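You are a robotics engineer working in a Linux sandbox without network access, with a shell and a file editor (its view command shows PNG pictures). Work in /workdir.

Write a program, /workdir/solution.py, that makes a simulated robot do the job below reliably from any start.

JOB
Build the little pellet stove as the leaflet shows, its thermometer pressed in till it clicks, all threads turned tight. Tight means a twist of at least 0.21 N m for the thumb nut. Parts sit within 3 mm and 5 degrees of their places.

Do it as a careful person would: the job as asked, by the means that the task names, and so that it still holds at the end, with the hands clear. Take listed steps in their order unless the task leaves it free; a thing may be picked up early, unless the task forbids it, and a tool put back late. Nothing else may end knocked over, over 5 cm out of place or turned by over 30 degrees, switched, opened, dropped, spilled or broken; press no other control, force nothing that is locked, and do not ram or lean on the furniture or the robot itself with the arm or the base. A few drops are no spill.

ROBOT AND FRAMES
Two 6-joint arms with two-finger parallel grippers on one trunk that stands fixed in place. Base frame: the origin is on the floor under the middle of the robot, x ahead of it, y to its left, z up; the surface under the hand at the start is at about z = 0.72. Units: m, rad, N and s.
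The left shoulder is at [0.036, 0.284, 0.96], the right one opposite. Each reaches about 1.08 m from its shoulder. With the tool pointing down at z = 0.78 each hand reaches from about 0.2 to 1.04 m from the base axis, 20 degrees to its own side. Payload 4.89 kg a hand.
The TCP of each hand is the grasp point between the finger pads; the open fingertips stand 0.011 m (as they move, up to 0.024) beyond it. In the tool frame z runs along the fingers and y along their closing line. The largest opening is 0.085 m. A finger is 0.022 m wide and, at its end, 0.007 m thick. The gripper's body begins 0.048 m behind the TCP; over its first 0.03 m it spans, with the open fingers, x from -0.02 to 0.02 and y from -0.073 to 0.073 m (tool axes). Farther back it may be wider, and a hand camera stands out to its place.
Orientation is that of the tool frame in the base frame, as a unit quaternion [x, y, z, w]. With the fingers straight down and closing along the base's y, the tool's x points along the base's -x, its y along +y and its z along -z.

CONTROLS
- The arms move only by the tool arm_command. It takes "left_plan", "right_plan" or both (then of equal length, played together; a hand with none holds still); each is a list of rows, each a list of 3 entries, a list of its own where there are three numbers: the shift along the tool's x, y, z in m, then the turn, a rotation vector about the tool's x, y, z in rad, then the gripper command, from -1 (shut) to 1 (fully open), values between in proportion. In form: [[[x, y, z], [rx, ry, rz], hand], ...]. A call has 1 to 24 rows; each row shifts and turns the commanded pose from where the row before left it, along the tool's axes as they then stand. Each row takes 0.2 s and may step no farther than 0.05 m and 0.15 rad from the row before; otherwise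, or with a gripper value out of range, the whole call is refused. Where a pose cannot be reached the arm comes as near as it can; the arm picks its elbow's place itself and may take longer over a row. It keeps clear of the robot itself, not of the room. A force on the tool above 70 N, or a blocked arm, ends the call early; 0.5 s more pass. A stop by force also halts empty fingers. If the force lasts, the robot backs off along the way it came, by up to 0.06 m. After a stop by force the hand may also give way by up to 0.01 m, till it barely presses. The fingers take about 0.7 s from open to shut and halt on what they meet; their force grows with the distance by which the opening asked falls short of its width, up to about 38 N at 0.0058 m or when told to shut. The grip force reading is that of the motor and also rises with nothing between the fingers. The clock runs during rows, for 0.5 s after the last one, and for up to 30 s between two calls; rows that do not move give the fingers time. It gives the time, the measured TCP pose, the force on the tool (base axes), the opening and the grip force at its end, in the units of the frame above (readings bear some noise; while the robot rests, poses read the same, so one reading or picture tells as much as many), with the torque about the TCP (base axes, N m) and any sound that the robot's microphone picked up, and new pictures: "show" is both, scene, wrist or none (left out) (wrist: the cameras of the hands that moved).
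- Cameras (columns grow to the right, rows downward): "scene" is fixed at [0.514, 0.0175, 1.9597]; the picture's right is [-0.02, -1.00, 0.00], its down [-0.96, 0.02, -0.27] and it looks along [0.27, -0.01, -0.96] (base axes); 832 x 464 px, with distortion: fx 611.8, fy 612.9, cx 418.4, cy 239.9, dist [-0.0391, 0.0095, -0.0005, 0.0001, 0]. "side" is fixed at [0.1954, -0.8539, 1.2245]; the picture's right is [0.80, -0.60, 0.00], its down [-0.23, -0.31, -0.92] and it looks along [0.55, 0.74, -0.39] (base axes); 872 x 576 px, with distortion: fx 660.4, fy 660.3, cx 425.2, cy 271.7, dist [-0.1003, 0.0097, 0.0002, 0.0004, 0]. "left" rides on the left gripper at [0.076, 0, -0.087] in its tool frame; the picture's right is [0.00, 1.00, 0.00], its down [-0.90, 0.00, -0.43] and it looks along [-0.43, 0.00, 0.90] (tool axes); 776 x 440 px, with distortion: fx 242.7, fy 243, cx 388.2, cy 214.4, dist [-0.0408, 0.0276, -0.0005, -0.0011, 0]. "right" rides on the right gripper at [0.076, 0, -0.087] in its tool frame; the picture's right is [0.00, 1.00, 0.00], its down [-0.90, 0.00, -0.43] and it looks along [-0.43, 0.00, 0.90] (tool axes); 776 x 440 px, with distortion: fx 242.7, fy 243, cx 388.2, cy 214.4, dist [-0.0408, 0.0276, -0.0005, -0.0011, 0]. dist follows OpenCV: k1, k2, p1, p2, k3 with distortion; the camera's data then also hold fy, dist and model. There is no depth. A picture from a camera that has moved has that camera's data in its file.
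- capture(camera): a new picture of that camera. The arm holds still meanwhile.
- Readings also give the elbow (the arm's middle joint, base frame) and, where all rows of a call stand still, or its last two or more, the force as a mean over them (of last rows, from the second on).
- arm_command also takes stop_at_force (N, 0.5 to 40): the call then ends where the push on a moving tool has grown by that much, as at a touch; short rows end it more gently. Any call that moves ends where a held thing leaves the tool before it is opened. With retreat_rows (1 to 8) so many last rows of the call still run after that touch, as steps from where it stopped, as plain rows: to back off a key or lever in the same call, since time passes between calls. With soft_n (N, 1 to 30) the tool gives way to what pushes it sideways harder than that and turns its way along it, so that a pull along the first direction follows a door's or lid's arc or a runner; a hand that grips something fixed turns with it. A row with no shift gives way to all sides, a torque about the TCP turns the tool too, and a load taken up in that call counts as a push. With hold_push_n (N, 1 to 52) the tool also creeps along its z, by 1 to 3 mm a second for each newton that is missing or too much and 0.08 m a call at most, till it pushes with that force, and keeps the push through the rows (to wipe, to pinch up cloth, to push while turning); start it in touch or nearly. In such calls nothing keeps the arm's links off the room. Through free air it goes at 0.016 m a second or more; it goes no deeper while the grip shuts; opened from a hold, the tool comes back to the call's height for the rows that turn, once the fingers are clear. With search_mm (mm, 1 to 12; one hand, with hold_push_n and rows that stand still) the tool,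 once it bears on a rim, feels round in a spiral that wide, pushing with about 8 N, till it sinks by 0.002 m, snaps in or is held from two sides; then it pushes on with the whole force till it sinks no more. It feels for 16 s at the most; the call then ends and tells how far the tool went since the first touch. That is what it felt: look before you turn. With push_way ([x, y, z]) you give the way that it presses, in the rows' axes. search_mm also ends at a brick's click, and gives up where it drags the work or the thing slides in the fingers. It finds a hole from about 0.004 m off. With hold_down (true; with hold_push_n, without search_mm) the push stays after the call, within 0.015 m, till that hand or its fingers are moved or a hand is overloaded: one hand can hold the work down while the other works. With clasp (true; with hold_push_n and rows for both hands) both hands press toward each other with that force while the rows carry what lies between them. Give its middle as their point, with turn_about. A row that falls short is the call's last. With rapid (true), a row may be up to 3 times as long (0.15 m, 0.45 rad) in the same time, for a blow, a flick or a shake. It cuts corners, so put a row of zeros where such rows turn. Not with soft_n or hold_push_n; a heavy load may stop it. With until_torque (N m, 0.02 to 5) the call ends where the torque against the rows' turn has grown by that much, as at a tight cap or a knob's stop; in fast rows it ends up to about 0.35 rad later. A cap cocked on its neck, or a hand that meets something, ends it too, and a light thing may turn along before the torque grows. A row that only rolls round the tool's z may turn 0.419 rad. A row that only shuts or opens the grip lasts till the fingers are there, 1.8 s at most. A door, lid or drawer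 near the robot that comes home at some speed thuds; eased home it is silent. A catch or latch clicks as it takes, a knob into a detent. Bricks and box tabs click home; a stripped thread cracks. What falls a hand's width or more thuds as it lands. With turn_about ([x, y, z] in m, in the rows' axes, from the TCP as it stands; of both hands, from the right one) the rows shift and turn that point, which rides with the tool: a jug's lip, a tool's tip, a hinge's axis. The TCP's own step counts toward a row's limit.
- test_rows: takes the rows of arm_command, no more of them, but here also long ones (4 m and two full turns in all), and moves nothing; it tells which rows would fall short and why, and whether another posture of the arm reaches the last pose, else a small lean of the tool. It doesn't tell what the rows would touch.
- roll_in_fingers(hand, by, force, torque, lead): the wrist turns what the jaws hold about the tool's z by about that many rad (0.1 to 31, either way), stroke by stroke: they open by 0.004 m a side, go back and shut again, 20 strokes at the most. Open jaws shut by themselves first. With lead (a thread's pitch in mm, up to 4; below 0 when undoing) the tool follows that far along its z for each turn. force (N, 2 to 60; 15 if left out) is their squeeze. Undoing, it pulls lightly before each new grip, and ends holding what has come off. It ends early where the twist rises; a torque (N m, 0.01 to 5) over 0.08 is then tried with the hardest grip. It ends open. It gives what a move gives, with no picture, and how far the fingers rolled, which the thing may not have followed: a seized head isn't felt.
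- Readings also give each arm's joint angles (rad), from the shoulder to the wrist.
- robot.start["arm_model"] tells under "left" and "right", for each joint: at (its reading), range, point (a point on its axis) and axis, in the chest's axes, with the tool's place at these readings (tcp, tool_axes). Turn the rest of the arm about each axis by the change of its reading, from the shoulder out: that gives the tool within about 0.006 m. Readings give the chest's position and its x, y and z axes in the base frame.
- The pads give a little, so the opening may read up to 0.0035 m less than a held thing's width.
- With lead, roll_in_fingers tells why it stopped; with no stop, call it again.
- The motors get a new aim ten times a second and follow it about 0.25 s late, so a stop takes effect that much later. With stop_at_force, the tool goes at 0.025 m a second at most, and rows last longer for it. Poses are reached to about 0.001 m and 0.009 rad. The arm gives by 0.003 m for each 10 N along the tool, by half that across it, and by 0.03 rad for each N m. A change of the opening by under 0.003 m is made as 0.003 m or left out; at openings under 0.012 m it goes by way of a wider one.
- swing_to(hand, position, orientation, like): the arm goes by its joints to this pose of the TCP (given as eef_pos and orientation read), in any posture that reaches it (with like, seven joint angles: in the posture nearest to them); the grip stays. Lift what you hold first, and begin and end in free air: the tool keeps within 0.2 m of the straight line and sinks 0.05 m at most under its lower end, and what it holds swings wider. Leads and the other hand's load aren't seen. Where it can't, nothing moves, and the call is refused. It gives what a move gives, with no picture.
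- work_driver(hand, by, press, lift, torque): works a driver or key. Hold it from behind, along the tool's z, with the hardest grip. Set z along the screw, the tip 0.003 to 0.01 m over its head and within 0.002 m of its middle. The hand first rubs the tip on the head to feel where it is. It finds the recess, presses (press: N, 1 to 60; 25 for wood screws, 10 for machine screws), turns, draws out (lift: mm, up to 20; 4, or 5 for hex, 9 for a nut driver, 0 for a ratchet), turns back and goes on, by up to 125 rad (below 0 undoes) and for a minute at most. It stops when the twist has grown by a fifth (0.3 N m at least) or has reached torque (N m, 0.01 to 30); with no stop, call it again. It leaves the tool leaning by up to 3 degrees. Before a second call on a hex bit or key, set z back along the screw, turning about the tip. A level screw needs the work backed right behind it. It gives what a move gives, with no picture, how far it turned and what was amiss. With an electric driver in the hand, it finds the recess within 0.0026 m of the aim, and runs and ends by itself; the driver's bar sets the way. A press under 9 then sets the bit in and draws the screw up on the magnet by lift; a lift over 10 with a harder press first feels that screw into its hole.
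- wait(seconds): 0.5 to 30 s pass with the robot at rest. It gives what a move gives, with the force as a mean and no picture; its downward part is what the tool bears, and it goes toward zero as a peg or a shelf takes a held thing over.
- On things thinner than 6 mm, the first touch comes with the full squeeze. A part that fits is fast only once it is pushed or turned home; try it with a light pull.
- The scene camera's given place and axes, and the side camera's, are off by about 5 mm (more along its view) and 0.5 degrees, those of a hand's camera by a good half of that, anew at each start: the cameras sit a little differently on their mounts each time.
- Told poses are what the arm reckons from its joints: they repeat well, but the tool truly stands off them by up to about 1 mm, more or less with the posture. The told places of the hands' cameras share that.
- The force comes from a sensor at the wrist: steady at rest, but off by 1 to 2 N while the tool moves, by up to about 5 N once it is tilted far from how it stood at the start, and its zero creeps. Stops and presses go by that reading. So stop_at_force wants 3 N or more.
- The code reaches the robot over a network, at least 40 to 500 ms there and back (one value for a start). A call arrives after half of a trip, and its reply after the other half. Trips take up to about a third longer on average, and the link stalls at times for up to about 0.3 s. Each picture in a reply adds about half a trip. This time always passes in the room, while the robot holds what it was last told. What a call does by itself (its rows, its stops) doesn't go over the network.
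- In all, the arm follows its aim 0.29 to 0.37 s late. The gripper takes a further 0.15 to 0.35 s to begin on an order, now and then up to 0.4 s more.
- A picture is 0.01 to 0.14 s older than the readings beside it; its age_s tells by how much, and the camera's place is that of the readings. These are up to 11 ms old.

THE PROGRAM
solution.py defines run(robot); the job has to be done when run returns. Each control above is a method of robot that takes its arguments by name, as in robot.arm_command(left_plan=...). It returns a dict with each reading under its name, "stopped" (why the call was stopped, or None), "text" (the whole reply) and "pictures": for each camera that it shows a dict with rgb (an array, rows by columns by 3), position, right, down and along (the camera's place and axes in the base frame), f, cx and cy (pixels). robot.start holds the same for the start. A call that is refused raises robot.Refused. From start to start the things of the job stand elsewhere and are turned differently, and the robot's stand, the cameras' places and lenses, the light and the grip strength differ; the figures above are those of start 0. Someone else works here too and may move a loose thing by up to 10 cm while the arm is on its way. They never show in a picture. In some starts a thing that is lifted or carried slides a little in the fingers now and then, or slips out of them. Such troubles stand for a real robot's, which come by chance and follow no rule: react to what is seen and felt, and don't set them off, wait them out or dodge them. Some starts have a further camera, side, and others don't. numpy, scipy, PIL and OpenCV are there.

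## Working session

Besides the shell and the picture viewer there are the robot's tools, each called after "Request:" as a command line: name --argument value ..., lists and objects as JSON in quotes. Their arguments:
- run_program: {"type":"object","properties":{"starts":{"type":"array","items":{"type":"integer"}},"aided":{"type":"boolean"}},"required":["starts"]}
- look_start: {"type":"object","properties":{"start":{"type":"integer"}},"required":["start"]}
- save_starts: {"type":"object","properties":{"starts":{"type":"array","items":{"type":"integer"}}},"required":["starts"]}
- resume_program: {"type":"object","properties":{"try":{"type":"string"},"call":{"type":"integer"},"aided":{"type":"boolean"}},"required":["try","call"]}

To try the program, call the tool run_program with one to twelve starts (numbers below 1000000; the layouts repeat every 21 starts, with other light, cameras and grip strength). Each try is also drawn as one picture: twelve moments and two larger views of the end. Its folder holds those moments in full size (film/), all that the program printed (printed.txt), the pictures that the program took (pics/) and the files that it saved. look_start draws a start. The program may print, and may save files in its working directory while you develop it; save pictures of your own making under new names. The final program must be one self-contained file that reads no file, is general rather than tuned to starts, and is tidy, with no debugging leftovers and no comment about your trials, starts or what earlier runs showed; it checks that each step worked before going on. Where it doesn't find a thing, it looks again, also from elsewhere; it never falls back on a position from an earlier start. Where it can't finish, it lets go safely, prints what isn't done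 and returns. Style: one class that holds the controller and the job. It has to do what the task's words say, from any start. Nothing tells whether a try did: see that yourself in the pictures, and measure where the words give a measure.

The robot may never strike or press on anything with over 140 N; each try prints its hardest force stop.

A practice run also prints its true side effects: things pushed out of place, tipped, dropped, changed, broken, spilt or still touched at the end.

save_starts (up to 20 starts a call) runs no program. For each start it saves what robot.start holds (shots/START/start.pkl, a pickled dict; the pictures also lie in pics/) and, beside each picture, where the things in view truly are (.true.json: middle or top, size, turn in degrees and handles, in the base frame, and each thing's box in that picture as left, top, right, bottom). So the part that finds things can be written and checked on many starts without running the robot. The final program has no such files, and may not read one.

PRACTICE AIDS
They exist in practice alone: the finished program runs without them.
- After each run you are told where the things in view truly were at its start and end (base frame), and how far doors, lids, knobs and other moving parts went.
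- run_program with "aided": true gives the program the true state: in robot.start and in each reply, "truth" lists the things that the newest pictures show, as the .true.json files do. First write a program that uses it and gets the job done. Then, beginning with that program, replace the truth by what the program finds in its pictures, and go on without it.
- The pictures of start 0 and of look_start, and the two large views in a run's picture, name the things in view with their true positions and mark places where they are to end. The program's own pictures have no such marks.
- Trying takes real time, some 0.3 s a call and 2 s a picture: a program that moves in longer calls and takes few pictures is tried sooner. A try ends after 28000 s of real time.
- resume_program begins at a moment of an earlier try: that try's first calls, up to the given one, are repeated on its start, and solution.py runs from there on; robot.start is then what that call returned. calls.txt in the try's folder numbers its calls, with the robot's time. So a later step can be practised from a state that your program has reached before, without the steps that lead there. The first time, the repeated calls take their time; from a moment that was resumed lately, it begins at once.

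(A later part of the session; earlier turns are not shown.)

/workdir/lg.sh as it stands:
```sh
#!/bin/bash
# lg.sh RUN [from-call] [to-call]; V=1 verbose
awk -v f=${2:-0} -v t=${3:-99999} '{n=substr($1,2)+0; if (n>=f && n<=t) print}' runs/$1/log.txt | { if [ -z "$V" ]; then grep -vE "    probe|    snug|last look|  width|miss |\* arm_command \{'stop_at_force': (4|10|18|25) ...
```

Request:
run_program --starts '[14,16,18,20,24,26]' --aided true

```text
start 14: the program ran to its end; ended at 2924 s after 1713 calls; force stops 0; side effects: ov base was pushed out of place; picture: runs/030_start14/film.png
truly, at the start (base frame, m): fire brick middle [0.666, -0.073, 0.731], turned 172.0 degrees; fire brick middle [0.828, -0.139, 0.731], turned -79.0 degrees; fire brick middle [0.71, -0.252, 0.731], turned -95.0 degrees; fire brick middle [0.689, -0.4, 0.731], turned 92.0 degrees; flame guard middle [0.954, -0.281, 0.752], turned -89.0 degrees; stove front middle [1.007, -0.28, 0.775], turned -89.0 degrees; fire grate middle [0.884, -0.433, 0.738], turned -169.0 degrees; stove hood middle [0.952, 0.404, 0.786], turned -90.0 degrees; chimney pipe middle [0.728, 0.512, 0.77], turned 85.0 degrees; rain cowl middle [0.758, 0.388, 0.742], turned 40.0 degrees; pellet hopper middle [1.053, 0.63, 0.748], turned -79.0 degrees; hopper lid middle [0.621, 0.261, 0.734], turned -60.0 degrees; thumb nut middle [0.659, 0.437, 0.727], turned 6.0 degrees; thumb nut middle [0.71, 0.608, 0.727], turned -131.0 degrees; stove thermometer middle [0.722, 0.311, 0.738], turned 93.0 degrees; thermometer block middle [0.757, 0.25, 0.736], turned -90.0 degrees
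truly, at the end (base frame, m): fire brick middle [0.691, 0.036, 0.761], turned -90.0 degrees; fire brick middle [0.69, 0.088, 0.761], turned -90.0 degrees; fire brick middle [0.691, -0.016, 0.761], turned -90.0 degrees; fire brick middle [0.692, 0.138, 0.761], turned 90.0 degrees; flame guard middle [0.788, 0.061, 0.776], turned -90.0 degrees; stove front middle [1.006, -0.28, 0.775], turned -89.0 degrees; fire grate middle [0.942, -0.056, 0.738], turned -120.0 degrees; stove hood middle [0.952, 0.404, 0.786], turned -90.0 degrees; chimney pipe middle [0.728, 0.512, 0.77], turned 85.0 degrees; rain cowl middle [0.758, 0.388, 0.742], turned 40.0 degrees; pellet hopper middle [1.053, 0.63, 0.748], turned -79.0 degrees; hopper lid middle [0.621, 0.261, 0.734], turned -60.0 degrees; thumb nut middle [0.659, 0.437, 0.727], turned 6.0 degrees; thumb nut middle [0.71, 0.608, 0.727], turned -131.0 degrees; stove thermometer middle [0.722, 0.311, 0.738], turned 93.0 degrees
the guard slipped out of the fingers; trying again
the grate slipped out of the fingers; trying again
the grate does not go into its place; trying again
the grate does not go into its place; trying again
the grate does not go into its place; trying again
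Stopped because the grate does not go into its place. Not done: grate, hood, nut, nut, thermometer, front, hopper, lid, chimney, cowl.

start 16: the program ran to its end; ended at 1207 s after 475 calls; force stops 0; side effects: ov base was pushed out of place; picture: runs/030_start16/film.png
truly, at the start (base frame, m): fire brick middle [0.637, -0.016, 0.731], turned 28.0 degrees; fire brick middle [0.756, -0.157, 0.731], turned -85.0 degrees; fire brick middle [0.835, -0.266, 0.731], turned -75.0 degrees; fire brick middle [0.572, -0.27, 0.731], turned 18.0 degrees; flame guard middle [0.979, -0.214, 0.752], turned -88.0 degrees; stove front middle [1.031, -0.213, 0.775], turned -88.0 degrees; fire grate middle [0.956, -0.399, 0.738], turned 36.0 degrees; stove hood middle [0.956, 0.427, 0.786], turned -91.0 degrees; chimney pipe middle [0.619, 0.568, 0.77], turned -36.0 degrees; rain cowl middle [0.671, 0.276, 0.742], turned 14.0 degrees; pellet hopper middle [0.918, 0.635, 0.748], turned 153.0 degrees; hopper lid middle [0.767, 0.367, 0.734], turned -92.0 degrees; thumb nut middle [0.607, 0.153, 0.727], turned -138.0 degrees; thumb nut middle [0.759, 0.535, 0.727], turned 115.0 degrees; stove thermometer middle [0.669, 0.203, 0.738], turned -19.0 degrees; thermometer block middle [0.757, 0.25, 0.736], turned -90.0 degrees
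truly, at the end (base frame, m): fire brick middle [0.693, -0.014, 0.761], turned 90.0 degrees; fire brick middle [0.692, 0.09, 0.761], turned -90.0 degrees; fire brick middle [0.692, 0.038, 0.761], turned -90.0 degrees; fire brick middle [0.691, 0.14, 0.761], turned 90.0 degrees; flame guard middle [0.788, 0.065, 0.776], turned -89.0 degrees; stove front middle [1.028, -0.213, 0.775], turned -89.0 degrees; fire grate middle [0.831, 0.065, 0.768], turned 90.0 degrees; stove hood middle [0.744, 0.065, 0.833], turned -90.0 degrees; chimney pipe middle [0.619, 0.568, 0.77], turned -36.0 degrees; rain cowl middle [0.671, 0.276, 0.742], turned 14.0 degrees; pellet hopper middle [0.918, 0.635, 0.748], turned 153.0 degrees; hopper lid middle [0.767, 0.367, 0.734], turned -92.0 degrees; thumb nut middle [0.625, 0.344, 0.727], turned -123.0 degrees; thumb nut middle [0.759, 0.535, 0.727], turned 115.0 degrees; stove thermometer middle [0.758, 0.249, 0.747], turned 31.0 degrees
the brick slipped out of the fingers; trying again
the grate slipped out of the fingers; trying again
the hood slipped out of the fingers; trying again
the base does not show where it should be; trying again
the base does not show where it should be; trying again
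the base does not show where it should be; trying again
Stopped because the base does not show where it should be. Not done: hood, nut, nut, thermometer, front, hopper, lid, chimney, cowl.

start 18: the program crashed; ended at 530 s after 185 calls; force stops 0; side effects: none; picture: runs/030_start18/film.png
truly, at the start (base frame, m): fire brick middle [0.767, -0.123, 0.731], turned -90.0 degrees; fire brick middle [0.748, -0.209, 0.731], turned -85.0 degrees; fire brick middle [0.767, -0.283, 0.731], turned -90.0 degrees; fire brick middle [0.782, -0.406, 0.731], turned -90.0 degrees; flame guard middle [0.91, -0.28, 0.752], turned -68.0 degrees; stove front middle [0.959, -0.26, 0.775], turned -68.0 degrees; fire grate middle [0.837, -0.495, 0.738], turned 176.0 degrees; stove hood middle [0.914, 0.415, 0.786], turned -90.0 degrees; chimney pipe middle [0.674, 0.362, 0.77], turned 119.0 degrees; rain cowl middle [0.862, 0.622, 0.742], turned 54.0 degrees; pellet hopper middle [0.758, 0.623, 0.748], turned 49.0 degrees; hopper lid middle [0.553, 0.447, 0.734], turned 105.0 degrees; thumb nut middle [0.642, 0.136, 0.727], turned -11.0 degrees; thumb nut middle [0.641, 0.605, 0.727], turned -87.0 degrees; stove thermometer middle [0.652, -0.045, 0.738], turned -99.0 degrees; thermometer block middle [0.707, 0.25, 0.736], turned -90.0 degrees
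truly, at the end (base frame, m): fire brick middle [0.579, -0.213, 0.731], turned 0.0 degrees; fire brick middle [0.748, -0.209, 0.731], turned -85.0 degrees; fire brick middle [0.767, -0.283, 0.731], turned -90.0 degrees; fire brick middle [0.782, -0.406, 0.731], turned -90.0 degrees; flame guard middle [0.91, -0.28, 0.752], turned -68.0 degrees; stove front middle [0.959, -0.26, 0.775], turned -68.0 degrees; fire grate middle [0.837, -0.495, 0.738], turned 176.0 degrees; stove hood middle [0.914, 0.415, 0.786], turned -90.0 degrees; chimney pipe middle [0.674, 0.362, 0.77], turned 119.0 degrees; rain cowl middle [0.862, 0.622, 0.742], turned 54.0 degrees; pellet hopper middle [0.758, 0.623, 0.748], turned 49.0 degrees; hopper lid middle [0.553, 0.447, 0.734], turned 105.0 degrees; thumb nut middle [0.601, 0.249, 0.727], turned 11.0 degrees; thumb nut middle [0.641, 0.605, 0.727], turned -87.0 degrees; stove thermometer middle [0.633, 0.23, 0.736], turned 45.0 degrees
d not be gripped; trying again
Traceback (most recent call last):
  File "solution.py", line 2030, in run
    Clumsy(Counting(robot)).work()
    ~~~~~~~~~~~~~~~~~~~~~~~~~~~~^^
  File "solution.py", line 1945, in work
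    self.persist(self.draw_near)
    ~~~~~~~~~~~~^^^^^^^^^^^^^^^^
  File "solution.py", line 1934, in persist
    return action(*arguments)
  File "solution.py", line 1598, in draw_near
    self.make_handy(thing, partial(self.is_handy, thing, goal), [(self.base.shape, [self.base.pose, goal])])
    ~~~~~~~~~~~~~~~^^^^^^^^^^^^^^^^^^^^^^^^^^^^^^^^^^^^^^^^^^^^^^^^^^^^^^^^^^^^^^^^^^^^^^^^^^^^^^^^^^^^^^^^^
  File "solution.py", line 1521, in make_handy
    self.stow(thing)
    ~~~~~~~~~^^^^^^^
  File "solution.py", line 1897, in stow
    self.persist(self.bring, STOW_THERMOMETER)
    ~~~~~~~~~~~~^^^^^^^^^^^^^^^^^^^^^^^^^^^^^^
  File "solution.py", line 1934, in persist
    return action(*arguments)
  File "solution.py", line 1879, in bring
    thing = self.load or self.fetch(step)
                         ~~~~~~~~~~^^^^^^
  File "solution.py", line 1705, in fetch
    if plan := self.take(thing, partial(make_plan, thing)):
               ~~~~~~~~~^^^^^^^^^^^^^^^^^^^^^^^^^^^^^^^^^^
  File "solution.py", line 1376, in take
    self.search(thing)
    ~~~~~~~~~~~^^^^^^^
  File "solution.py", line 1222, in search
    pose, sureness = max((pose, sureness), self.inspect(thing, spot), key=lambda r: r[1])
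                                           ~~~~~~~~~~~~^^^^^^^^^^^^^
  File "solution.py", line 1186, in inspect
    seen = seen[:3] + self.sightings(thing, views[-1], flat(*middle[:2]), (0.04, 0.04))[:6]
                      ~~~~~~~~~~~~~~^^^^^^^^^^^^^^^^^^^^^^^^^^^^^^^^^^^^^^^^^^^^^^^^^^^
  File "solution.py", line 1168, in sightings
    poses += islice(self.proposals(thing, view, rest, area, half), 2)
  File "solution.py", line 1130, in <genexpr>
    return (pose for pose in islice(proposed, 60) if self.is_vacant(thing, pose))
                             ~~~~~~^^^^^^^^^^^^^^
  File "solution.py", line 814, in propose
    eye = camera_pose(view)[:3, 3]
          ~~~~~~~~~~~^^^^^^
  File "solution.py", line 571, in camera_pose
    return view.told @ view.mount.fix
           ^^^^^^^^^
AttributeError: 'NoneType' object has no attribute 'told'

start 20: the program ran to its end; ended at 840 s after 343 calls; force stops 0; side effects: ov base was pushed out of place; picture: runs/030_start20/film.png
truly, at the start (base frame, m): fire brick middle [0.643, 0.126, 0.731], turned -38.0 degrees; fire brick middle [0.722, -0.089, 0.731], turned 90.0 degrees; fire brick middle [0.819, -0.222, 0.731], turned -98.0 degrees; fire brick middle [0.748, -0.417, 0.731], turned 17.0 degrees; flame guard middle [0.968, -0.211, 0.752], turned -85.0 degrees; stove front middle [1.02, -0.206, 0.775], turned -85.0 degrees; fire grate middle [0.894, -0.35, 0.738], turned -80.0 degrees; stove hood middle [1.028, 0.524, 0.786], turned -66.0 degrees; chimney pipe middle [0.61, 0.303, 0.77], turned 93.0 degrees; rain cowl middle [0.681, 0.382, 0.742], turned -136.0 degrees; pellet hopper middle [0.643, 0.503, 0.748], turned 64.0 degrees; hopper lid middle [0.774, 0.365, 0.734],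 turned -92.0 degrees; thumb nut middle [0.703, 0.248, 0.727], turned 154.0 degrees; thumb nut middle [0.776, 0.692, 0.727], turned -40.0 degrees; stove thermometer middle [0.791, 0.461, 0.738], turned -5.0 degrees; thermometer block middle [0.757, 0.3, 0.736], turned -90.0 degrees
truly, at the end (base frame, m): fire brick middle [0.663, 0.186, 0.761], turned -90.0 degrees; fire brick middle [0.664, 0.134, 0.761], turned 90.0 degrees; fire brick middle [0.664, 0.032, 0.761], turned -90.0 degrees; fire brick middle [0.664, 0.083, 0.761], turned 90.0 degrees; flame guard middle [0.578, 0.11, 0.776], turned 91.0 degrees; stove front middle [1.02, -0.206, 0.775], turned -85.0 degrees; fire grate middle [0.894, -0.35, 0.738], turned -80.0 degrees; stove hood middle [1.028, 0.524, 0.786], turned -66.0 degrees; chimney pipe middle [0.61, 0.303, 0.77], turned 93.0 degrees; rain cowl middle [0.681, 0.382, 0.742], turned -136.0 degrees; pellet hopper middle [0.643, 0.503, 0.748], turned 64.0 degrees; hopper lid middle [0.774, 0.365, 0.734], turned -92.0 degrees; thumb nut middle [0.593, 0.373, 0.727], turned 124.0 degrees; thumb nut middle [0.776, 0.692, 0.727], turned -40.0 degrees; stove thermometer middle [0.791, 0.461, 0.738], turned -5.0 degrees
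the brick slipped out of the fingers; trying again
the nut slipped out of the fingers; trying again
the brick slipped out of the fingers; trying again
the guard slipped out of the fingers; trying again
there is no clear way; trying again
there is no clear way; trying again
there is no clear way; trying again
Stopped because there is no clear way. Not done: guard, grate, hood, nut, nut, thermometer, front, hopper, lid, chimney, cowl.

start 24: the program ran to its end; ended at 579 s after 272 calls; force stops 0; side effects: ov base was pushed out of place; picture: runs/030_start24/film.png
truly, at the start (base frame, m): fire brick middle [0.763, -0.167, 0.731], turned 88.0 degrees; fire brick middle [0.747, -0.254, 0.731], turned 89.0 degrees; fire brick middle [0.802, -0.34, 0.731], turned -88.0 degrees; fire brick middle [0.765, -0.41, 0.731], turned -91.0 degrees; flame guard middle [0.948, -0.278, 0.752], turned -102.0 degrees; stove front middle [1.0, -0.289, 0.775], turned -102.0 degrees; fire grate middle [0.946, -0.474, 0.738], turned -28.0 degrees; stove hood middle [1.081, 0.408, 0.786], turned 138.0 degrees; chimney pipe middle [0.547, 0.454, 0.77], turned -174.0 degrees; rain cowl middle [0.768, 0.465, 0.742], turned -161.0 degrees; pellet hopper middle [0.806, 0.325, 0.748], turned -20.0 degrees; hopper lid middle [0.6, 0.274, 0.734], turned -18.0 degrees; thumb nut middle [0.691, 0.412, 0.727], turned -47.0 degrees; thumb nut middle [0.664, 0.507, 0.727], turned 138.0 degrees; stove thermometer middle [0.644, 0.192, 0.738], turned -66.0 degrees; thermometer block middle [0.757, 0.2, 0.736], turned -90.0 degrees
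truly, at the end (base frame, m): fire brick middle [0.693, -0.063, 0.761], turned 90.0 degrees; fire brick middle [0.693, 0.091, 0.761], turned 90.0 degrees; fire brick middle [0.693, 0.04, 0.761], turned -90.0 degrees; fire brick middle [0.693, -0.011, 0.761], turned -90.0 degrees; flame guard middle [0.903, -0.102, 0.721], turned -101.0 degrees; stove front middle [1.0, -0.289, 0.775], turned -102.0 degrees; fire grate middle [0.946, -0.474, 0.738], turned -28.0 degrees; stove hood middle [1.081, 0.408, 0.786], turned 138.0 degrees; chimney pipe middle [0.547, 0.454, 0.77], turned -174.0 degrees; rain cowl middle [0.768, 0.465, 0.742], turned -161.0 degrees; pellet hopper middle [0.806, 0.325, 0.748], turned -20.0 degrees; hopper lid middle [0.6, 0.274, 0.734], turned -18.0 degrees; thumb nut middle [0.691, 0.412, 0.727], turned -47.0 degrees; thumb nut middle [0.664, 0.507, 0.727], turned 138.0 degrees; stove thermometer middle [0.644, 0.192, 0.738], turned -66.0 degrees
the guard slipped out of the fingers; trying again
the guard is out of reach; trying again
the guard is out of reach; trying again
the guard is out of reach; trying again
Stopped because the guard is out of reach. Not done: guard, grate, hood, nut, nut, thermometer, front, hopper, lid, chimney, cowl.

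start 26: the program ran to its end; ended at 2143 s after 738 calls; force stops 0; side effects: none; picture: runs/030_start26/film.png
truly, at the start (base frame, m): fire brick middle [0.74, -0.07, 0.731], turned -89.0 degrees; fire brick middle [0.757, -0.145, 0.731], turned 90.0 degrees; fire brick middle [0.765, -0.237, 0.731], turned -97.0 degrees; fire brick middle [0.651, -0.35, 0.731], turned 66.0 degrees; flame guard middle [0.934, -0.233, 0.752], turned -87.0 degrees; stove front middle [0.986, -0.23, 0.775], turned -87.0 degrees; fire grate middle [0.815, -0.359, 0.738], turned 100.0 degrees; stove hood middle [0.915, 0.448, 0.786], turned 2.0 degrees; chimney pipe middle [0.594, 0.285, 0.77], turned -159.0 degrees; rain cowl middle [0.657, 0.497, 0.742], turned -42.0 degrees; pellet hopper middle [0.567, 0.564, 0.748], turned 89.0 degrees; hopper lid middle [0.696, 0.382, 0.734], turned -91.0 degrees; thumb nut middle [0.634, 0.383, 0.727], turned -169.0 degrees; thumb nut middle [0.95, 0.648, 0.727], turned -150.0 degrees; stove thermometer middle [0.621, 0.214, 0.738], turned 51.0 degrees; thermometer block middle [0.707, 0.3, 0.736], turned -90.0 degrees
truly, at the end (base frame, m): fire brick middle [0.797, 0.102, 0.761], turned -87.0 degrees; fire brick middle [0.793, 0.154, 0.761], turned 94.0 degrees; fire brick middle [0.79, 0.204, 0.761], turned -86.0 degrees; fire brick middle [0.799, 0.051, 0.761], turned 94.0 degrees; flame guard middle [0.89, 0.133, 0.776], turned 94.0 degrees; stove front middle [0.682, 0.119, 0.8], turned -86.0 degrees; fire grate middle [0.933, 0.135, 0.768], turned -87.0 degrees; stove hood middle [0.836, 0.13, 0.816], turned -87.0 degrees; chimney pipe middle [0.742, 0.124, 0.9], turned -156.0 degrees; rain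 cowl middle [0.742, 0.124, 0.961], turned -68.0 degrees; pellet hopper middle [0.933, 0.135, 0.866], turned 48.0 degrees; hopper lid middle [0.932, 0.134, 0.902], turned -117.0 degrees; thumb nut middle [0.824, 0.269, 0.812], turned 118.0 degrees; thumb nut middle [0.841, -0.01, 0.812], turned 124.0 degrees; stove thermometer middle [0.807, 0.082, 0.852], turned -85.0 degrees
the hood slipped out of the fingers; trying again
the nut slipped out of the fingers; trying again
the thermometer slipped out of the fingers; trying again
the thermometer does not go into its place; trying again
the chimney slipped out of the fingers; trying again
the cowl slipped out of the fingers; trying again
The stove is built.
```

```bash
cd /workdir; ls runs | tail -8; F='hold |parent|  lowered|  inspect |  glance'; W=175 ./lg.sh 030_start26 | grep -vE "$F" | grep -vE "  seat |checkpoint step" | awk '/INJECTED/{p=1} p' | head -120
```

```text
028_start137
029_start137
030_start14
030_start16
030_start18
030_start20
030_start24
030_start26
[371] INJECTED hood (691.1 113.9 816.5 | 0.18 0.83 1.19) height 94
[371] SETBACK the hood slipped out of the fingers
[371] == checkpoint setback t 824.2 real 994
[372] search hood
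[380]   inspected hood 0.64 (691.0 113.5 750.2 | 0.11 0.58 0.80) tilt 1 err [-0.8 -0.5 -0.1] yaw -89.0
[383] take nut left lean 0 skew 0 width 0.028 open 0.058
[387]   find nut 0.67 of [0.67] (633.4 382.1 720.0 | 0.09) err [-0.6 -0.9  0.5] yaw -169.0
[387]   both 0.64 (633.2 382.1 720.0 | 0.09) err [-0.8 -0.9  0.5] yaw -169.0
[401]   before release [ 0.532 -0.398  6.321] 0.2
[402]   rolled 18.326 [-2.141  0.185  2.711]
[403]   rolled 15.708 [-1.07   0.884  0.726]
[404]   rolled 4.52 [ 1.937 -0.212 -0.181]
[409] take nut left lean 23 skew 0 width 0.028 open 0.058
[413]   find nut 0.58 of [0.58] (949.5 647.1 720.0 | 0.09) err [-0.5 -0.9  0.5] yaw -150.0
[413]   both 0.68 (949.5 647.3 720.0 | 0.09) err [-0.5 -0.7  0.5] yaw -150.0
[417] park nut (952.2 553.2 720.0 | -44.91) lean 23
[422] INJECTED nut (952.7 553.3 715.4 | 0.33 -0.21 -45.20) height -5
[422] SETBACK the nut slipped out of the fingers
[422] == checkpoint setback t 1120.1 real 1366
[423] search nut
[431]   inspected nut 0.74 (950.6 552.4 720.0 | 0.00) err [-0.4 -0.6  0.5] tilt 0 yaw 165.0
[431] take nut left lean 0 skew 0 width 0.028 open 0.058
[433]   find nut 0.69 of [0.69] (950.5 552.1 720.0 | 0.00) err [-0.5 -0.9  0.5] yaw 165.0
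[447]   searched F [ 0.3 -1.4  0.9] [ 1.086 -1.084  5.557]
[448]   before release [ 1.085 -1.044  5.716] 0.1
[449]   rolled 18.326 [-2.218  1.314  3.015]
[450]   rolled 15.708 [-2.857  1.235  0.53 ]
[451]   rolled 3.229 [ 2.301 -0.756  0.094]
[456] take thermometer left lean 0 skew 0 width 0.034 open 0.064
[458]   find thermometer 0.67 of [0.67] (705.3 298.3 729.6 | -0.06 -0.10 172.16) err [-0.7 -0.7  1.2] yaw 83.0
[464] INJECTED thermometer (693.8 248.0 840.1 | 0.05 -0.28 83.55) height 120
[464] SETBACK the thermometer slipped out of the fingers
[464] == checkpoint setback t 1396.5 real 1724
[465] search thermometer
[475]   inspected thermometer 0.65 (589.4 367.0 757.2 | 0.00 180.00 0.00) tilt 180 err [-0.6 -1.   0.6] tilt 180 yaw 53.0
[475] take thermometer left lean 45 skew 0 width 0.034 open 0.064
[479]   find thermometer 0.60 of [0.6] (589.2 367.2 757.2 | 0.00 180.00 0.00) err [-0.9 -0.8  0.6] tilt 180 yaw 53.0
[479]   both 0.6 (588.8 367.0 757.2 | 0.00 180.00 0.00) err [-1.2 -1.   0.6] tilt 180 yaw 53.0
[483] park thermometer (536.4 363.2 737.0 | -12.00 91.13 35.18) tilt 90 lean 45
[490] search thermometer
[494]   inspected thermometer 0.63 (535.4 360.9 737.0 | -12.81 91.11 35.95) tilt 90 err [-1.6 -1.5 -0. ] tilt 90 yaw 120.0
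[494] take thermometer left lean 45 skew 0 width 0.034 open 0.064
[498]   find thermometer 0.55 of [0.55] (536.4 362.0 737.0 | -11.94 91.14 35.12) err [-0.5 -0.7 -0. ] tilt 90 yaw 120.0
[498]   find thermometer 0.55 of [0.55 0.2  0.19] (536.4 362.0 737.0 | -11.94 91.14 35.12) err [-0.5 -0.7 -0. ] tilt 90 yaw 120.0
[498]   find thermometer 0.55 of [0.55 0.55 0.   0.  ] (536.4 362.0 737.0 | -11.94 91.14 35.12) err [-0.5 -0.7 -0. ] tilt 90 yaw 120.0
[498]   both 0.57 (536.3 362.1 737.0 | -11.77 91.14 34.96) err [-0.6 -0.7 -0. ] tilt 90 yaw 120.0
[510]   before release [0.303 0.075 0.44 ] 0.1
[513]   find thermometer 0.67 of [0.67] (705.4 298.7 728.8 | 0.03 -0.14 175.17) err [-0.7 -0.4  0.4] yaw 86.0
[513] take thermometer left lean 0 skew 0 width 0.034 open 0.064
[515]   find thermometer 0.66 of [0.66] (705.6 298.3 728.8 | 0.03 -0.14 175.17) err [-0.4 -0.8  0.4] yaw 86.0
[530]   searched F [ 0.  -1.   0.8] [ 3.296  2.248 11.307]
[532]   before release [ 3.016  2.323 11.096] 0.7
[538]   searched F [-0.2 -0.8  0.7] [ 2.961  2.732 11.084]
[540]   before release [ 2.932  2.586 10.983] 0.9
[546]   searched F [ 0.2 -1.1  0.6] [ 2.158  0.942 10.976]
[548]   before release [ 2.261  1.08  10.775] 0.8
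[549] SETBACK the thermometer does not go into its place
[549] == checkpoint setback t 1641.7 real 2067
[559]   searched F [ 0.7 -0.5  0.9] [ 1.778  0.271 10.834]
[561]   before release [ 2.153  0.523 10.151] 1.0
[567]   pressed 15 6.4 [-1.6  0.4 14.9] []
[568]   pressed 25 5.6 [-3.6  2.  24.5] []
[569]   pressed 35 -1.0 [-4.8  3.2 34.1] ['heard: snap']
[578]   find base 0.60 of [0.6] (693.0 112.8 720.0 | 0.61) 
[578] take front right lean 12 skew 0 width 0.049 open 0.079
[580]   find front 0.66 of [0.66] (997.7 -230.7 725.5 | 0.11 -4.40 2.69) err [ 0.1 -1.2 -0.2] tilt 4 yaw -87.0
[600]   before release [ 0.292 -0.269 -0.078] 0.3
[605] take hopper left lean 0 skew 0 width 0.056 open 0.085
[608]   find hopper 0.45 of [0.45] (566.0 563.3 720.0 | 0.09) err [-1.  -0.7  0.6] yaw 89.0
[621]   searched F [-1.3  0.2  5.1] [ 0.193  0.694 -0.721]
[622]   before release [ 0.496  0.479 -0.635] 0.3
[627] take lid left lean 0 skew 0 width 0.019 open 0.049
[629]   find lid 0.72 of [0.72] (695.5 381.4 720.0 | 0.09) err [-0.5 -0.6 -1. ] yaw -91.0
[642]   before release [ 0.045 -0.189  0.886] 0.2
[647] take chimney left lean 0 skew 0 width 0.046 open 0.076
[649]   find chimney 0.88 of [0.88] (593.4 283.8 720.0 | 0.09) err [-0.6 -1.2  0. ] yaw -159.0
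[655] INJECTED chimney (601.8 121.2 889.6 | 0.11 -0.03 14.94) height 170
[655] SETBACK the chimney slipped out of the fingers
[655] == checkpoint setback t 1906.9 real 2437
[656] search chimney
[665]   inspected chimney 0.62 (604.3 285.3 720.0 | 0.09) err [ 0.3 -0.7  0. ] tilt 0 yaw -145.0
[665] take chimney left lean 0 skew 0 width 0.046 open 0.076
[668]   find chimney 0.85 of [0.85] (603.7 285.3 720.0 | 0.09) err [-0.3 -0.7  0. ] yaw -145.0
[680]   searched F [ 0.2 -1.5 -0.3] [ 2.354  0.103 -0.496]
[681]   before release [ 1.873  0.024 -0.437] 0.2
[686] take cowl left lean 0 skew 0 width 0.054 open 0.084
[688]   find cowl 0.74 of [0.74] (656.8 496.5 720.0 | 0.09) err [-0.2 -0.5  0. ] yaw -42.0
[695] INJECTED cowl (599.2 112.5 974.2 | 0.26 -0.20 -29.25) height 254
[695] SETBACK the cowl slipped out of the fingers
[695] == checkpoint setback t 2011.0 real 2570
[696] search cowl
[700]   overview 0.76/0/[600. 114. 955.] 0.36/0/[518. 112. 737.] 0.33/0/[1130.  713.  737.] 0.32/158/[515. 116. 746.] 0.27/90/[425.  -5. 747.] 0.26/77/[411.  11. 745.]
[708]   inspected cowl 0.75 (601.9 112.3 938.0 | 0.84) err [-0.  -0.7 -1. ] tilt 0 yaw -70.0
[716]   pushed [-38.3  -6.2   3.9] None (10.9 -1.3 -8.7 | 0.00 1.38 0.36)
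[720]   find base 0.54 of [0.54] (772.7 122.6 720.0 | 1.77) 
[724]   pushed [-46.7  -6.3   2.6] None (13.7 -2.3 -11.1 | 0.10 1.60 0.18)
[728]   find base 0.54 of [0.54] (821.5 128.7 720.0 | 3.06) 
[732]   pushed [-26.6  -5.    0. ] None (6.9 -0.7 -5.2 | -0.02 0.88 0.07)
[736]   find base 0.55 of [0.55] (831.4 128.9 720.0 | 3.38) 
[736] back (-3.0 -0.4 0.0 | 3.23)
[736] tilts [('flame guard', 6), ('stove front', 3)]
```

```bash
cd /workdir; F='hold |parent|  lowered|  inspect |  glance'; grep -n INJECTED runs/030_start14/log.txt; W=175 ./lg.sh 030_start14 | awk '/INJECTED guard/{p=1} p' | grep -vE "  inspect |  glance" | head -90
```

```text
172:[249] INJECTED guard (787.1 62.9 790.3 | 0.00 -2.43 0.65) height 70
313:[465] INJECTED grate (790.8 -187.1 760.7 | -0.12 -0.12 -25.77) height 41
[249] INJECTED guard (787.1 62.9 790.3 | 0.00 -2.43 0.65) height 70
[249] SETBACK the guard slipped out of the fingers
[249] == checkpoint setback t 536.9 real 631
[250] search guard
[259]   inspected guard 0.55 (794.6 45.4 758.3 | -4.92 -13.51 0.89) tilt 14 err [ 2.6 -1.4  0.5] tilt 8 yaw -90.0
[259] take guard left lean 14 skew 0 width 0.003 open 0.033
[263]   find guard 0.86 of [0.86] (794.6 45.9 758.3 | -4.92 -13.57 0.84) err [ 2.5 -1.   0.5] tilt 8 yaw -90.0
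[263]   both 0.6 (789.5 45.7 758.3 | -5.02 -8.14 0.48) err [-0.2 -1.   0.9] tilt 8 yaw -90.0
[270]   hold 0.68 (0.0 -0.2 -0.0 | -0.01) 0.64 (-1.5 -0.2 -0.0 | -0.00 -0.33 -0.01) F [ 0.6  0.3 -1.7]
[270]   parent base 0.47 (0.1 -0.6 0.0 | -0.05)
[271]    * arm_command {'stop_at_force': 6} stopped in row 6 (left hand): force
[272]   hold 0.67 (0.0 -0.2 -0.0 | -0.01) 0.67 (1.3 -0.3 -0.4 | -0.00 0.12 -0.01) F [ 0.7 -0.4  0.7]
[272]   parent base 0.57 (-0.5 -0.4 0.0 | -0.22)
[273]    * arm_command {'stop_at_force': 6} stopped in row 4 (left hand): force
[352]   lowered F [-4.2 -0.1 -1. ] M [-0.161  1.076  0.263] [ 2.656  2.031 24.737]
[353]   lowered F [-4.4  0.2 -0.9] M [-0.088  1.043  0.226] [ 2.769  1.346 22.734]
[354]   hold 0.81 (-0.0 -0.4 -0.0 | -0.01) 0.78 (1.3 -0.4 -0.4 | -0.00 0.37 -0.01) F [-6.8  0.  -0.6]
[354]   before release [ 2.566  1.408 22.636] 1.4
[357]   hold 0.82 (-0.0 0.3 0.0 | 0.01) 0.83 (1.4 0.3 0.8 | 0.00 0.06 0.01) F [-3.2  0.4 -0.4]
[357]   parent base 0.59 (0.1 -0.5 0.0 | -0.15)
[418]   lowered F [ 0.4  1.  -0.2] M [0.096 0.006 0.   ] [ 0.349 -0.452 32.334]
[419]   lowered F [-0.2  0.2 -0.5] M [0.09  0.141 0.084] [ 0.301 -0.992 15.229]
[420]   hold 0.94 (0.0 0.0 -0.0 | 0.03) 0.93 (0.2 0.0 -1.2 | -0.00 0.33 0.04) F [ 0.2  0.1 -0.8]
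[420]   before release [ 0.553 -1.162 15.568] 2.8
[423]   hold 0.87 (0.0 -0.1 -0.0 | -0.01 0.00 0.03) 0.94 (0.5 -0.1 -0.7 | -0.00 0.23 0.03) F [ 0.7  0.1 -1.3]
[423]   parent base 0.71 (0.1 -0.0 0.0 | -0.07)
[449]   lowered F [ 1.4  0.9 -0.7] M [-0.127 -0.131  0.071] [-0.568 -0.954  2.565]
[450]   lowered F [1.  0.8 0.3] M [-0.044 -0.04   0.048] [-0.087 -0.933  2.465]
[451]   hold 0.99 (0.0 0.1 -0.0 | 0.03) 0.97 (-0.1 0.1 -0.7 | -0.00 0.19 0.03) F [2.1 1.7 0.7]
[451]   before release [-0.424 -1.573  2.598] 2.2
[456]   parent base 0.68 (-0.2 -0.3 0.0 | -0.07)
[456]   seat guard 0.98 0.98 [ 0.064 -0.108 -0.064] 2.4 err [-1.1 -1.5 -0.1] tilt 2 yaw -90.0
[456] == checkpoint step 4 guard t 885.0 real 1180
[456] take grate right lean 0 skew 0 width 0.003 open 0.033
[459]   find grate 0.60 of [0.6] (884.2 -434.9 720.0 | -78.49) err [ 0.2 -1.9 -0.3] yaw -169.0
[465] INJECTED grate (790.8 -187.1 760.7 | -0.12 -0.12 -25.77) height 41
[465] SETBACK the grate slipped out of the fingers
[465] == checkpoint setback t 907.7 real 1200
[466] search grate
[474]   inspected grate 0.53 (786.0 -243.6 720.0 | -30.51) err [-0.  -1.6 -0.3] tilt 0 yaw -120.0
[474] take grate right lean 0 skew 0 width 0.003 open 0.033
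[476]   find grate 0.52 of [0.52] (786.9 -243.9 720.0 | -30.68) err [ 0.9 -1.9 -0.3] yaw -120.0
[476]   find grate 0.52 of [0.52 0.43 0.4 ] (786.9 -243.9 720.0 | -30.65) err [ 0.9 -1.9 -0.3] yaw -120.0
[476]   find grate 0.52 of [0.52 0.52 0.35 0.34] (786.9 -243.9 720.0 | -30.65) err [ 0.9 -1.9 -0.3] yaw -120.0
[483]   hold 0.27 (0.2 0.0 0.1 | 0.00 0.01 -0.01) 0.58 (-0.9 -0.1 2.5 | 0.00 -0.03 0.00) F [-0.2  0.9 -2.8]
[483]   parent base 0.46 (-0.6 -0.3 0.0 | -0.13)
[485]   hold 0.59 (0.1 -0.2 0.2 | 0.01 0.00 -0.01) 0.60 (0.1 -0.1 0.4 | -0.00 0.01 0.00) F [-0.6  0.6 -2.2]
[485]   parent base 0.51 (-0.3 -0.2 0.0 | -0.04)
[578]   lowered F [ 0.7 -0.1 -2.5] M [ 0.016 -0.149  0.01 ] [-2.04   2.473  5.649]
[579]   lowered F [ 0.5  0.  -0.5] M [ 0.02 -0.06  0.01] [-2.03   2.668  5.374]
[580]   hold 0.62 (-0.1 0.1 -0.2 | -0.02 -0.02 0.01) 0.61 (0.3 -0.1 -0.8 | -0.01 -0.04 0.00) F [ 0.4 -0.2 -0.8]
[580]   before release [-1.942  2.733  5.624] 0.4
[583]   hold 0.59 (0.1 -0.2 0.1 | 0.01 0.00 -0.01) 0.59 (0.2 -0.1 0.3 | 0.00 0.06 -0.00) F [-0.5  0.  -2.3]
[583]   parent base 0.43 (-0.2 0.0 0.0 | 0.03)
[676]   lowered F [-0.2  0.1 -1.9] M [-0.087  0.018  0.01 ] [-0.271  4.012  6.124]
[677]   lowered F [-0.3 -0.6  0.9] M [-0.013  0.012  0.03 ] [-0.165  3.913  5.923]
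[678]   hold 0.61 (-0.1 0.1 -0.3 | -0.02 -0.01 0.00) 0.67 (0.4 -0.1 -1.1 | -0.00 0.06 0.00) F [ 0.1 -0.5 -0.1]
[678]   before release [-0.561  3.775  7.068] 0.3
[681]   hold 0.73 (-0.1 -0.2 0.1 | 0.01 0.00 0.01) 0.69 (-0.2 -0.1 0.4 | -0.00 0.01 0.00) F [-1.3  0.4 -2.6]
[681]   parent base 0.46 (-0.3 0.1 0.0 | 0.04)
[773]   lowered F [-1.2 -0.6 -1.2] M [-0.075  0.029  0.   ] [0.482 3.22  7.158]
[774]   lowered F [-0.1 -0.1  0.1] M [0.006 0.084 0.   ] [0.582 3.32  6.958]
[775]   hold 0.64 (-0.0 -0.0 -0.1 | -0.01 0.01 -0.00) 0.66 (0.7 -0.1 -0.5 | 0.00 -0.11 -0.00) F [-0.4 -0.4  0.1]
[775]   before release [0.523 3.28  7.089] 0.3
[776] SETBACK the grate does not go into its place
[776] == checkpoint setback t 1417.0 real 1907
[779]   hold 0.63 (-0.2 -0.1 -0.2 | -0.01 -0.00 0.01) 0.73 (-0.8 -0.1 -0.4 | -0.00 0.49 0.00) F [-1.  -0.1 -2.7]
[784]   find grate 0.52 of [0.52] (944.6 -58.6 720.0 | -30.15) err [ 1.6 -2.6 -0.3] yaw -120.0
[784]   find grate 0.52 of [0.52 0.42 0.38] (944.6 -58.6 720.0 | -30.15) err [ 1.6 -2.6 -0.3] yaw -120.0
[784]   find grate 0.52 of [0.52 0.52 0.36 0.32] (944.6 -58.6 720.0 | -30.15) err [ 1.6 -2.6 -0.3] yaw -120.0
[784] take grate right lean 0 skew 0 width 0.003 open 0.033
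[786]   find grate 0.59 of [0.59] (943.5 -57.7 720.0 | -29.95) err [ 0.5 -1.7 -0.3] yaw -120.0
[793]   hold 0.27 (0.1 0.0 0.1 | -0.00) 0.62 (-1.3 -0.1 3.0 | 0.01 0.38 0.00) F [-0.3  0.  -2.7]
[793]   parent base 0.45 (-0.2 -0.1 0.0 | -0.01)
[795]   hold 0.57 (-0.1 -0.0 -0.2 | -0.01 -0.00 0.00) 0.54 (-0.1 -0.1 -0.4 | 0.00 -0.35 -0.00) F [-0.3 -0.6 -2.3]
[795]   parent base 0.42 (0.3 -0.0 0.0 | -0.03)
[887]   lowered F [-0.4 -1.2 -2. ] M [-0.1    0.028  0.019] [0.298 3.624 5.576]
[888]   lowered F [-0.4 -0.9  0.2] M [-0.056  0.066  0.01 ] [0.304 3.725 5.472]
[889]   hold 0.50 (-0.0 0.0 -0.2 | -0.01 -0.01 0.00) 0.50 (0.6 -0.1 -0.6 | -0.00 -0.99 -0.00) F [ 0.5 -0.6  0.1]
[889]   before release [0.333 3.752 5.647] 0.5
[892]   hold 0.58 (0.1 -0.0 -0.1 | -0.01 -0.01 -0.01) 0.60 (0.4 -0.1 -0.5 | -0.00 0.25 -0.00) F [-0.6 -0.2 -2.6]
[892]   parent base 0.42 (-0.3 0.0 0.0 | 0.03)
[982]   lowered F [-0.8 -1.  -1.1] M [-0.03   0.063 -0.001] [0.381 2.571 5.671]
[983]   lowered F [-1.   0.2  0.6] M [0.028 0.109 0.01 ] [0.254 2.768 5.497]
[984]   hold 0.50 (-0.0 -0.0 -0.1 | -0.00 -0.01 0.00) 0.52 (0.4 -0.1 -0.9 | -0.00 -0.04 0.00) F [-0.8  0.2  0.1]
[984]   before release [0.43  2.755 5.582] 0.2
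[987]   hold 0.57 (0.3 -0.2 0.4 | 0.03 0.00 -0.02) 0.57 (0.3 -0.1 0.8 | -0.00 0.05 0.00) F [-0.6  0.  -2.1]
[987]   parent base 0.43 (0.2 -0.0 0.0 | -0.01)
[1079]   lowered F [-0.2  0.7 -1.8] M [-0.011  0.07   0.001] [0.667 2.783 5.426]
[1080]   lowered F [ 0.2  0.2 -0.1] M [0.018 0.102 0.01 ] [0.699 2.78  5.023]
```

```bash
cd /workdir; ls; wc -l src/*.py; cat build.py; cat lg.sh; ls runs | tail -20
```

```text
base0.py
build.py
dev.py
geo.py
lg.sh
mont.py
pics
py
runs
shots
solution.py
src
start0
sub.py
tmp
truth.py
zoom.py
   235 src/a_geometry.py
   104 src/b_models.py
   196 src/c_arm.py
    31 src/c_steps.py
   295 src/c_vision.py
   205 src/d_control.py
   245 src/e_find.py
   325 src/f_job.py
   328 src/g_seat.py
    43 src/z_dev.py
  2007 total
import sys,glob,re
src=''.join(open(f).read() for f in sorted(glob.glob('/workdir/src/[a-y]*.py')))
if sys.argv[1:]==['final']:
    out=''.join(l for l in src.splitlines(True) if not l.rstrip().endswith('#D'))
else:
    out=src+open('/workdir/src/z_dev.py').read()+'\n'+(open(sys.argv[1]).read() if sys.argv[1:] else '')
open('/workdir/solution.py','w').write(out); compile(out,'solution.py','exec'); print(len(out.splitlines()),'lines')
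#!/bin/bash
# lg.sh RUN [from-call] [to-call]; V=1 verbose
awk -v f=${2:-0} -v t=${3:-99999} '{n=substr($1,2)+0; if (n>=f && n<=t) print}' runs/$1/log.txt | { if [ -z "$V" ]; then grep -vE "    probe|    snug|last look|  width|miss |\* arm_command \{'stop_at_force': (4|10|18|25)\}|\* arm_command \{'hold_push|\* roll_in"; else cat; fi; } | sed -e "s/the force on the tool changed by as much as was asked.*/force/" -e 's/ | -\?0.00 -\?0.00 / | /g' -e 's/ tilt 0//' -e 's/; the commanded.*//' | cut -c1-${W:-170}
023_start112
023_start113
023_start117
024_start117
025_start133
025_start134
025_start137
025_start139
025_start141
025_start145
026_start139
027_start137
028_start137
029_start137
030_start14
030_start16
030_start18
030_start20
030_start24
030_start26
```

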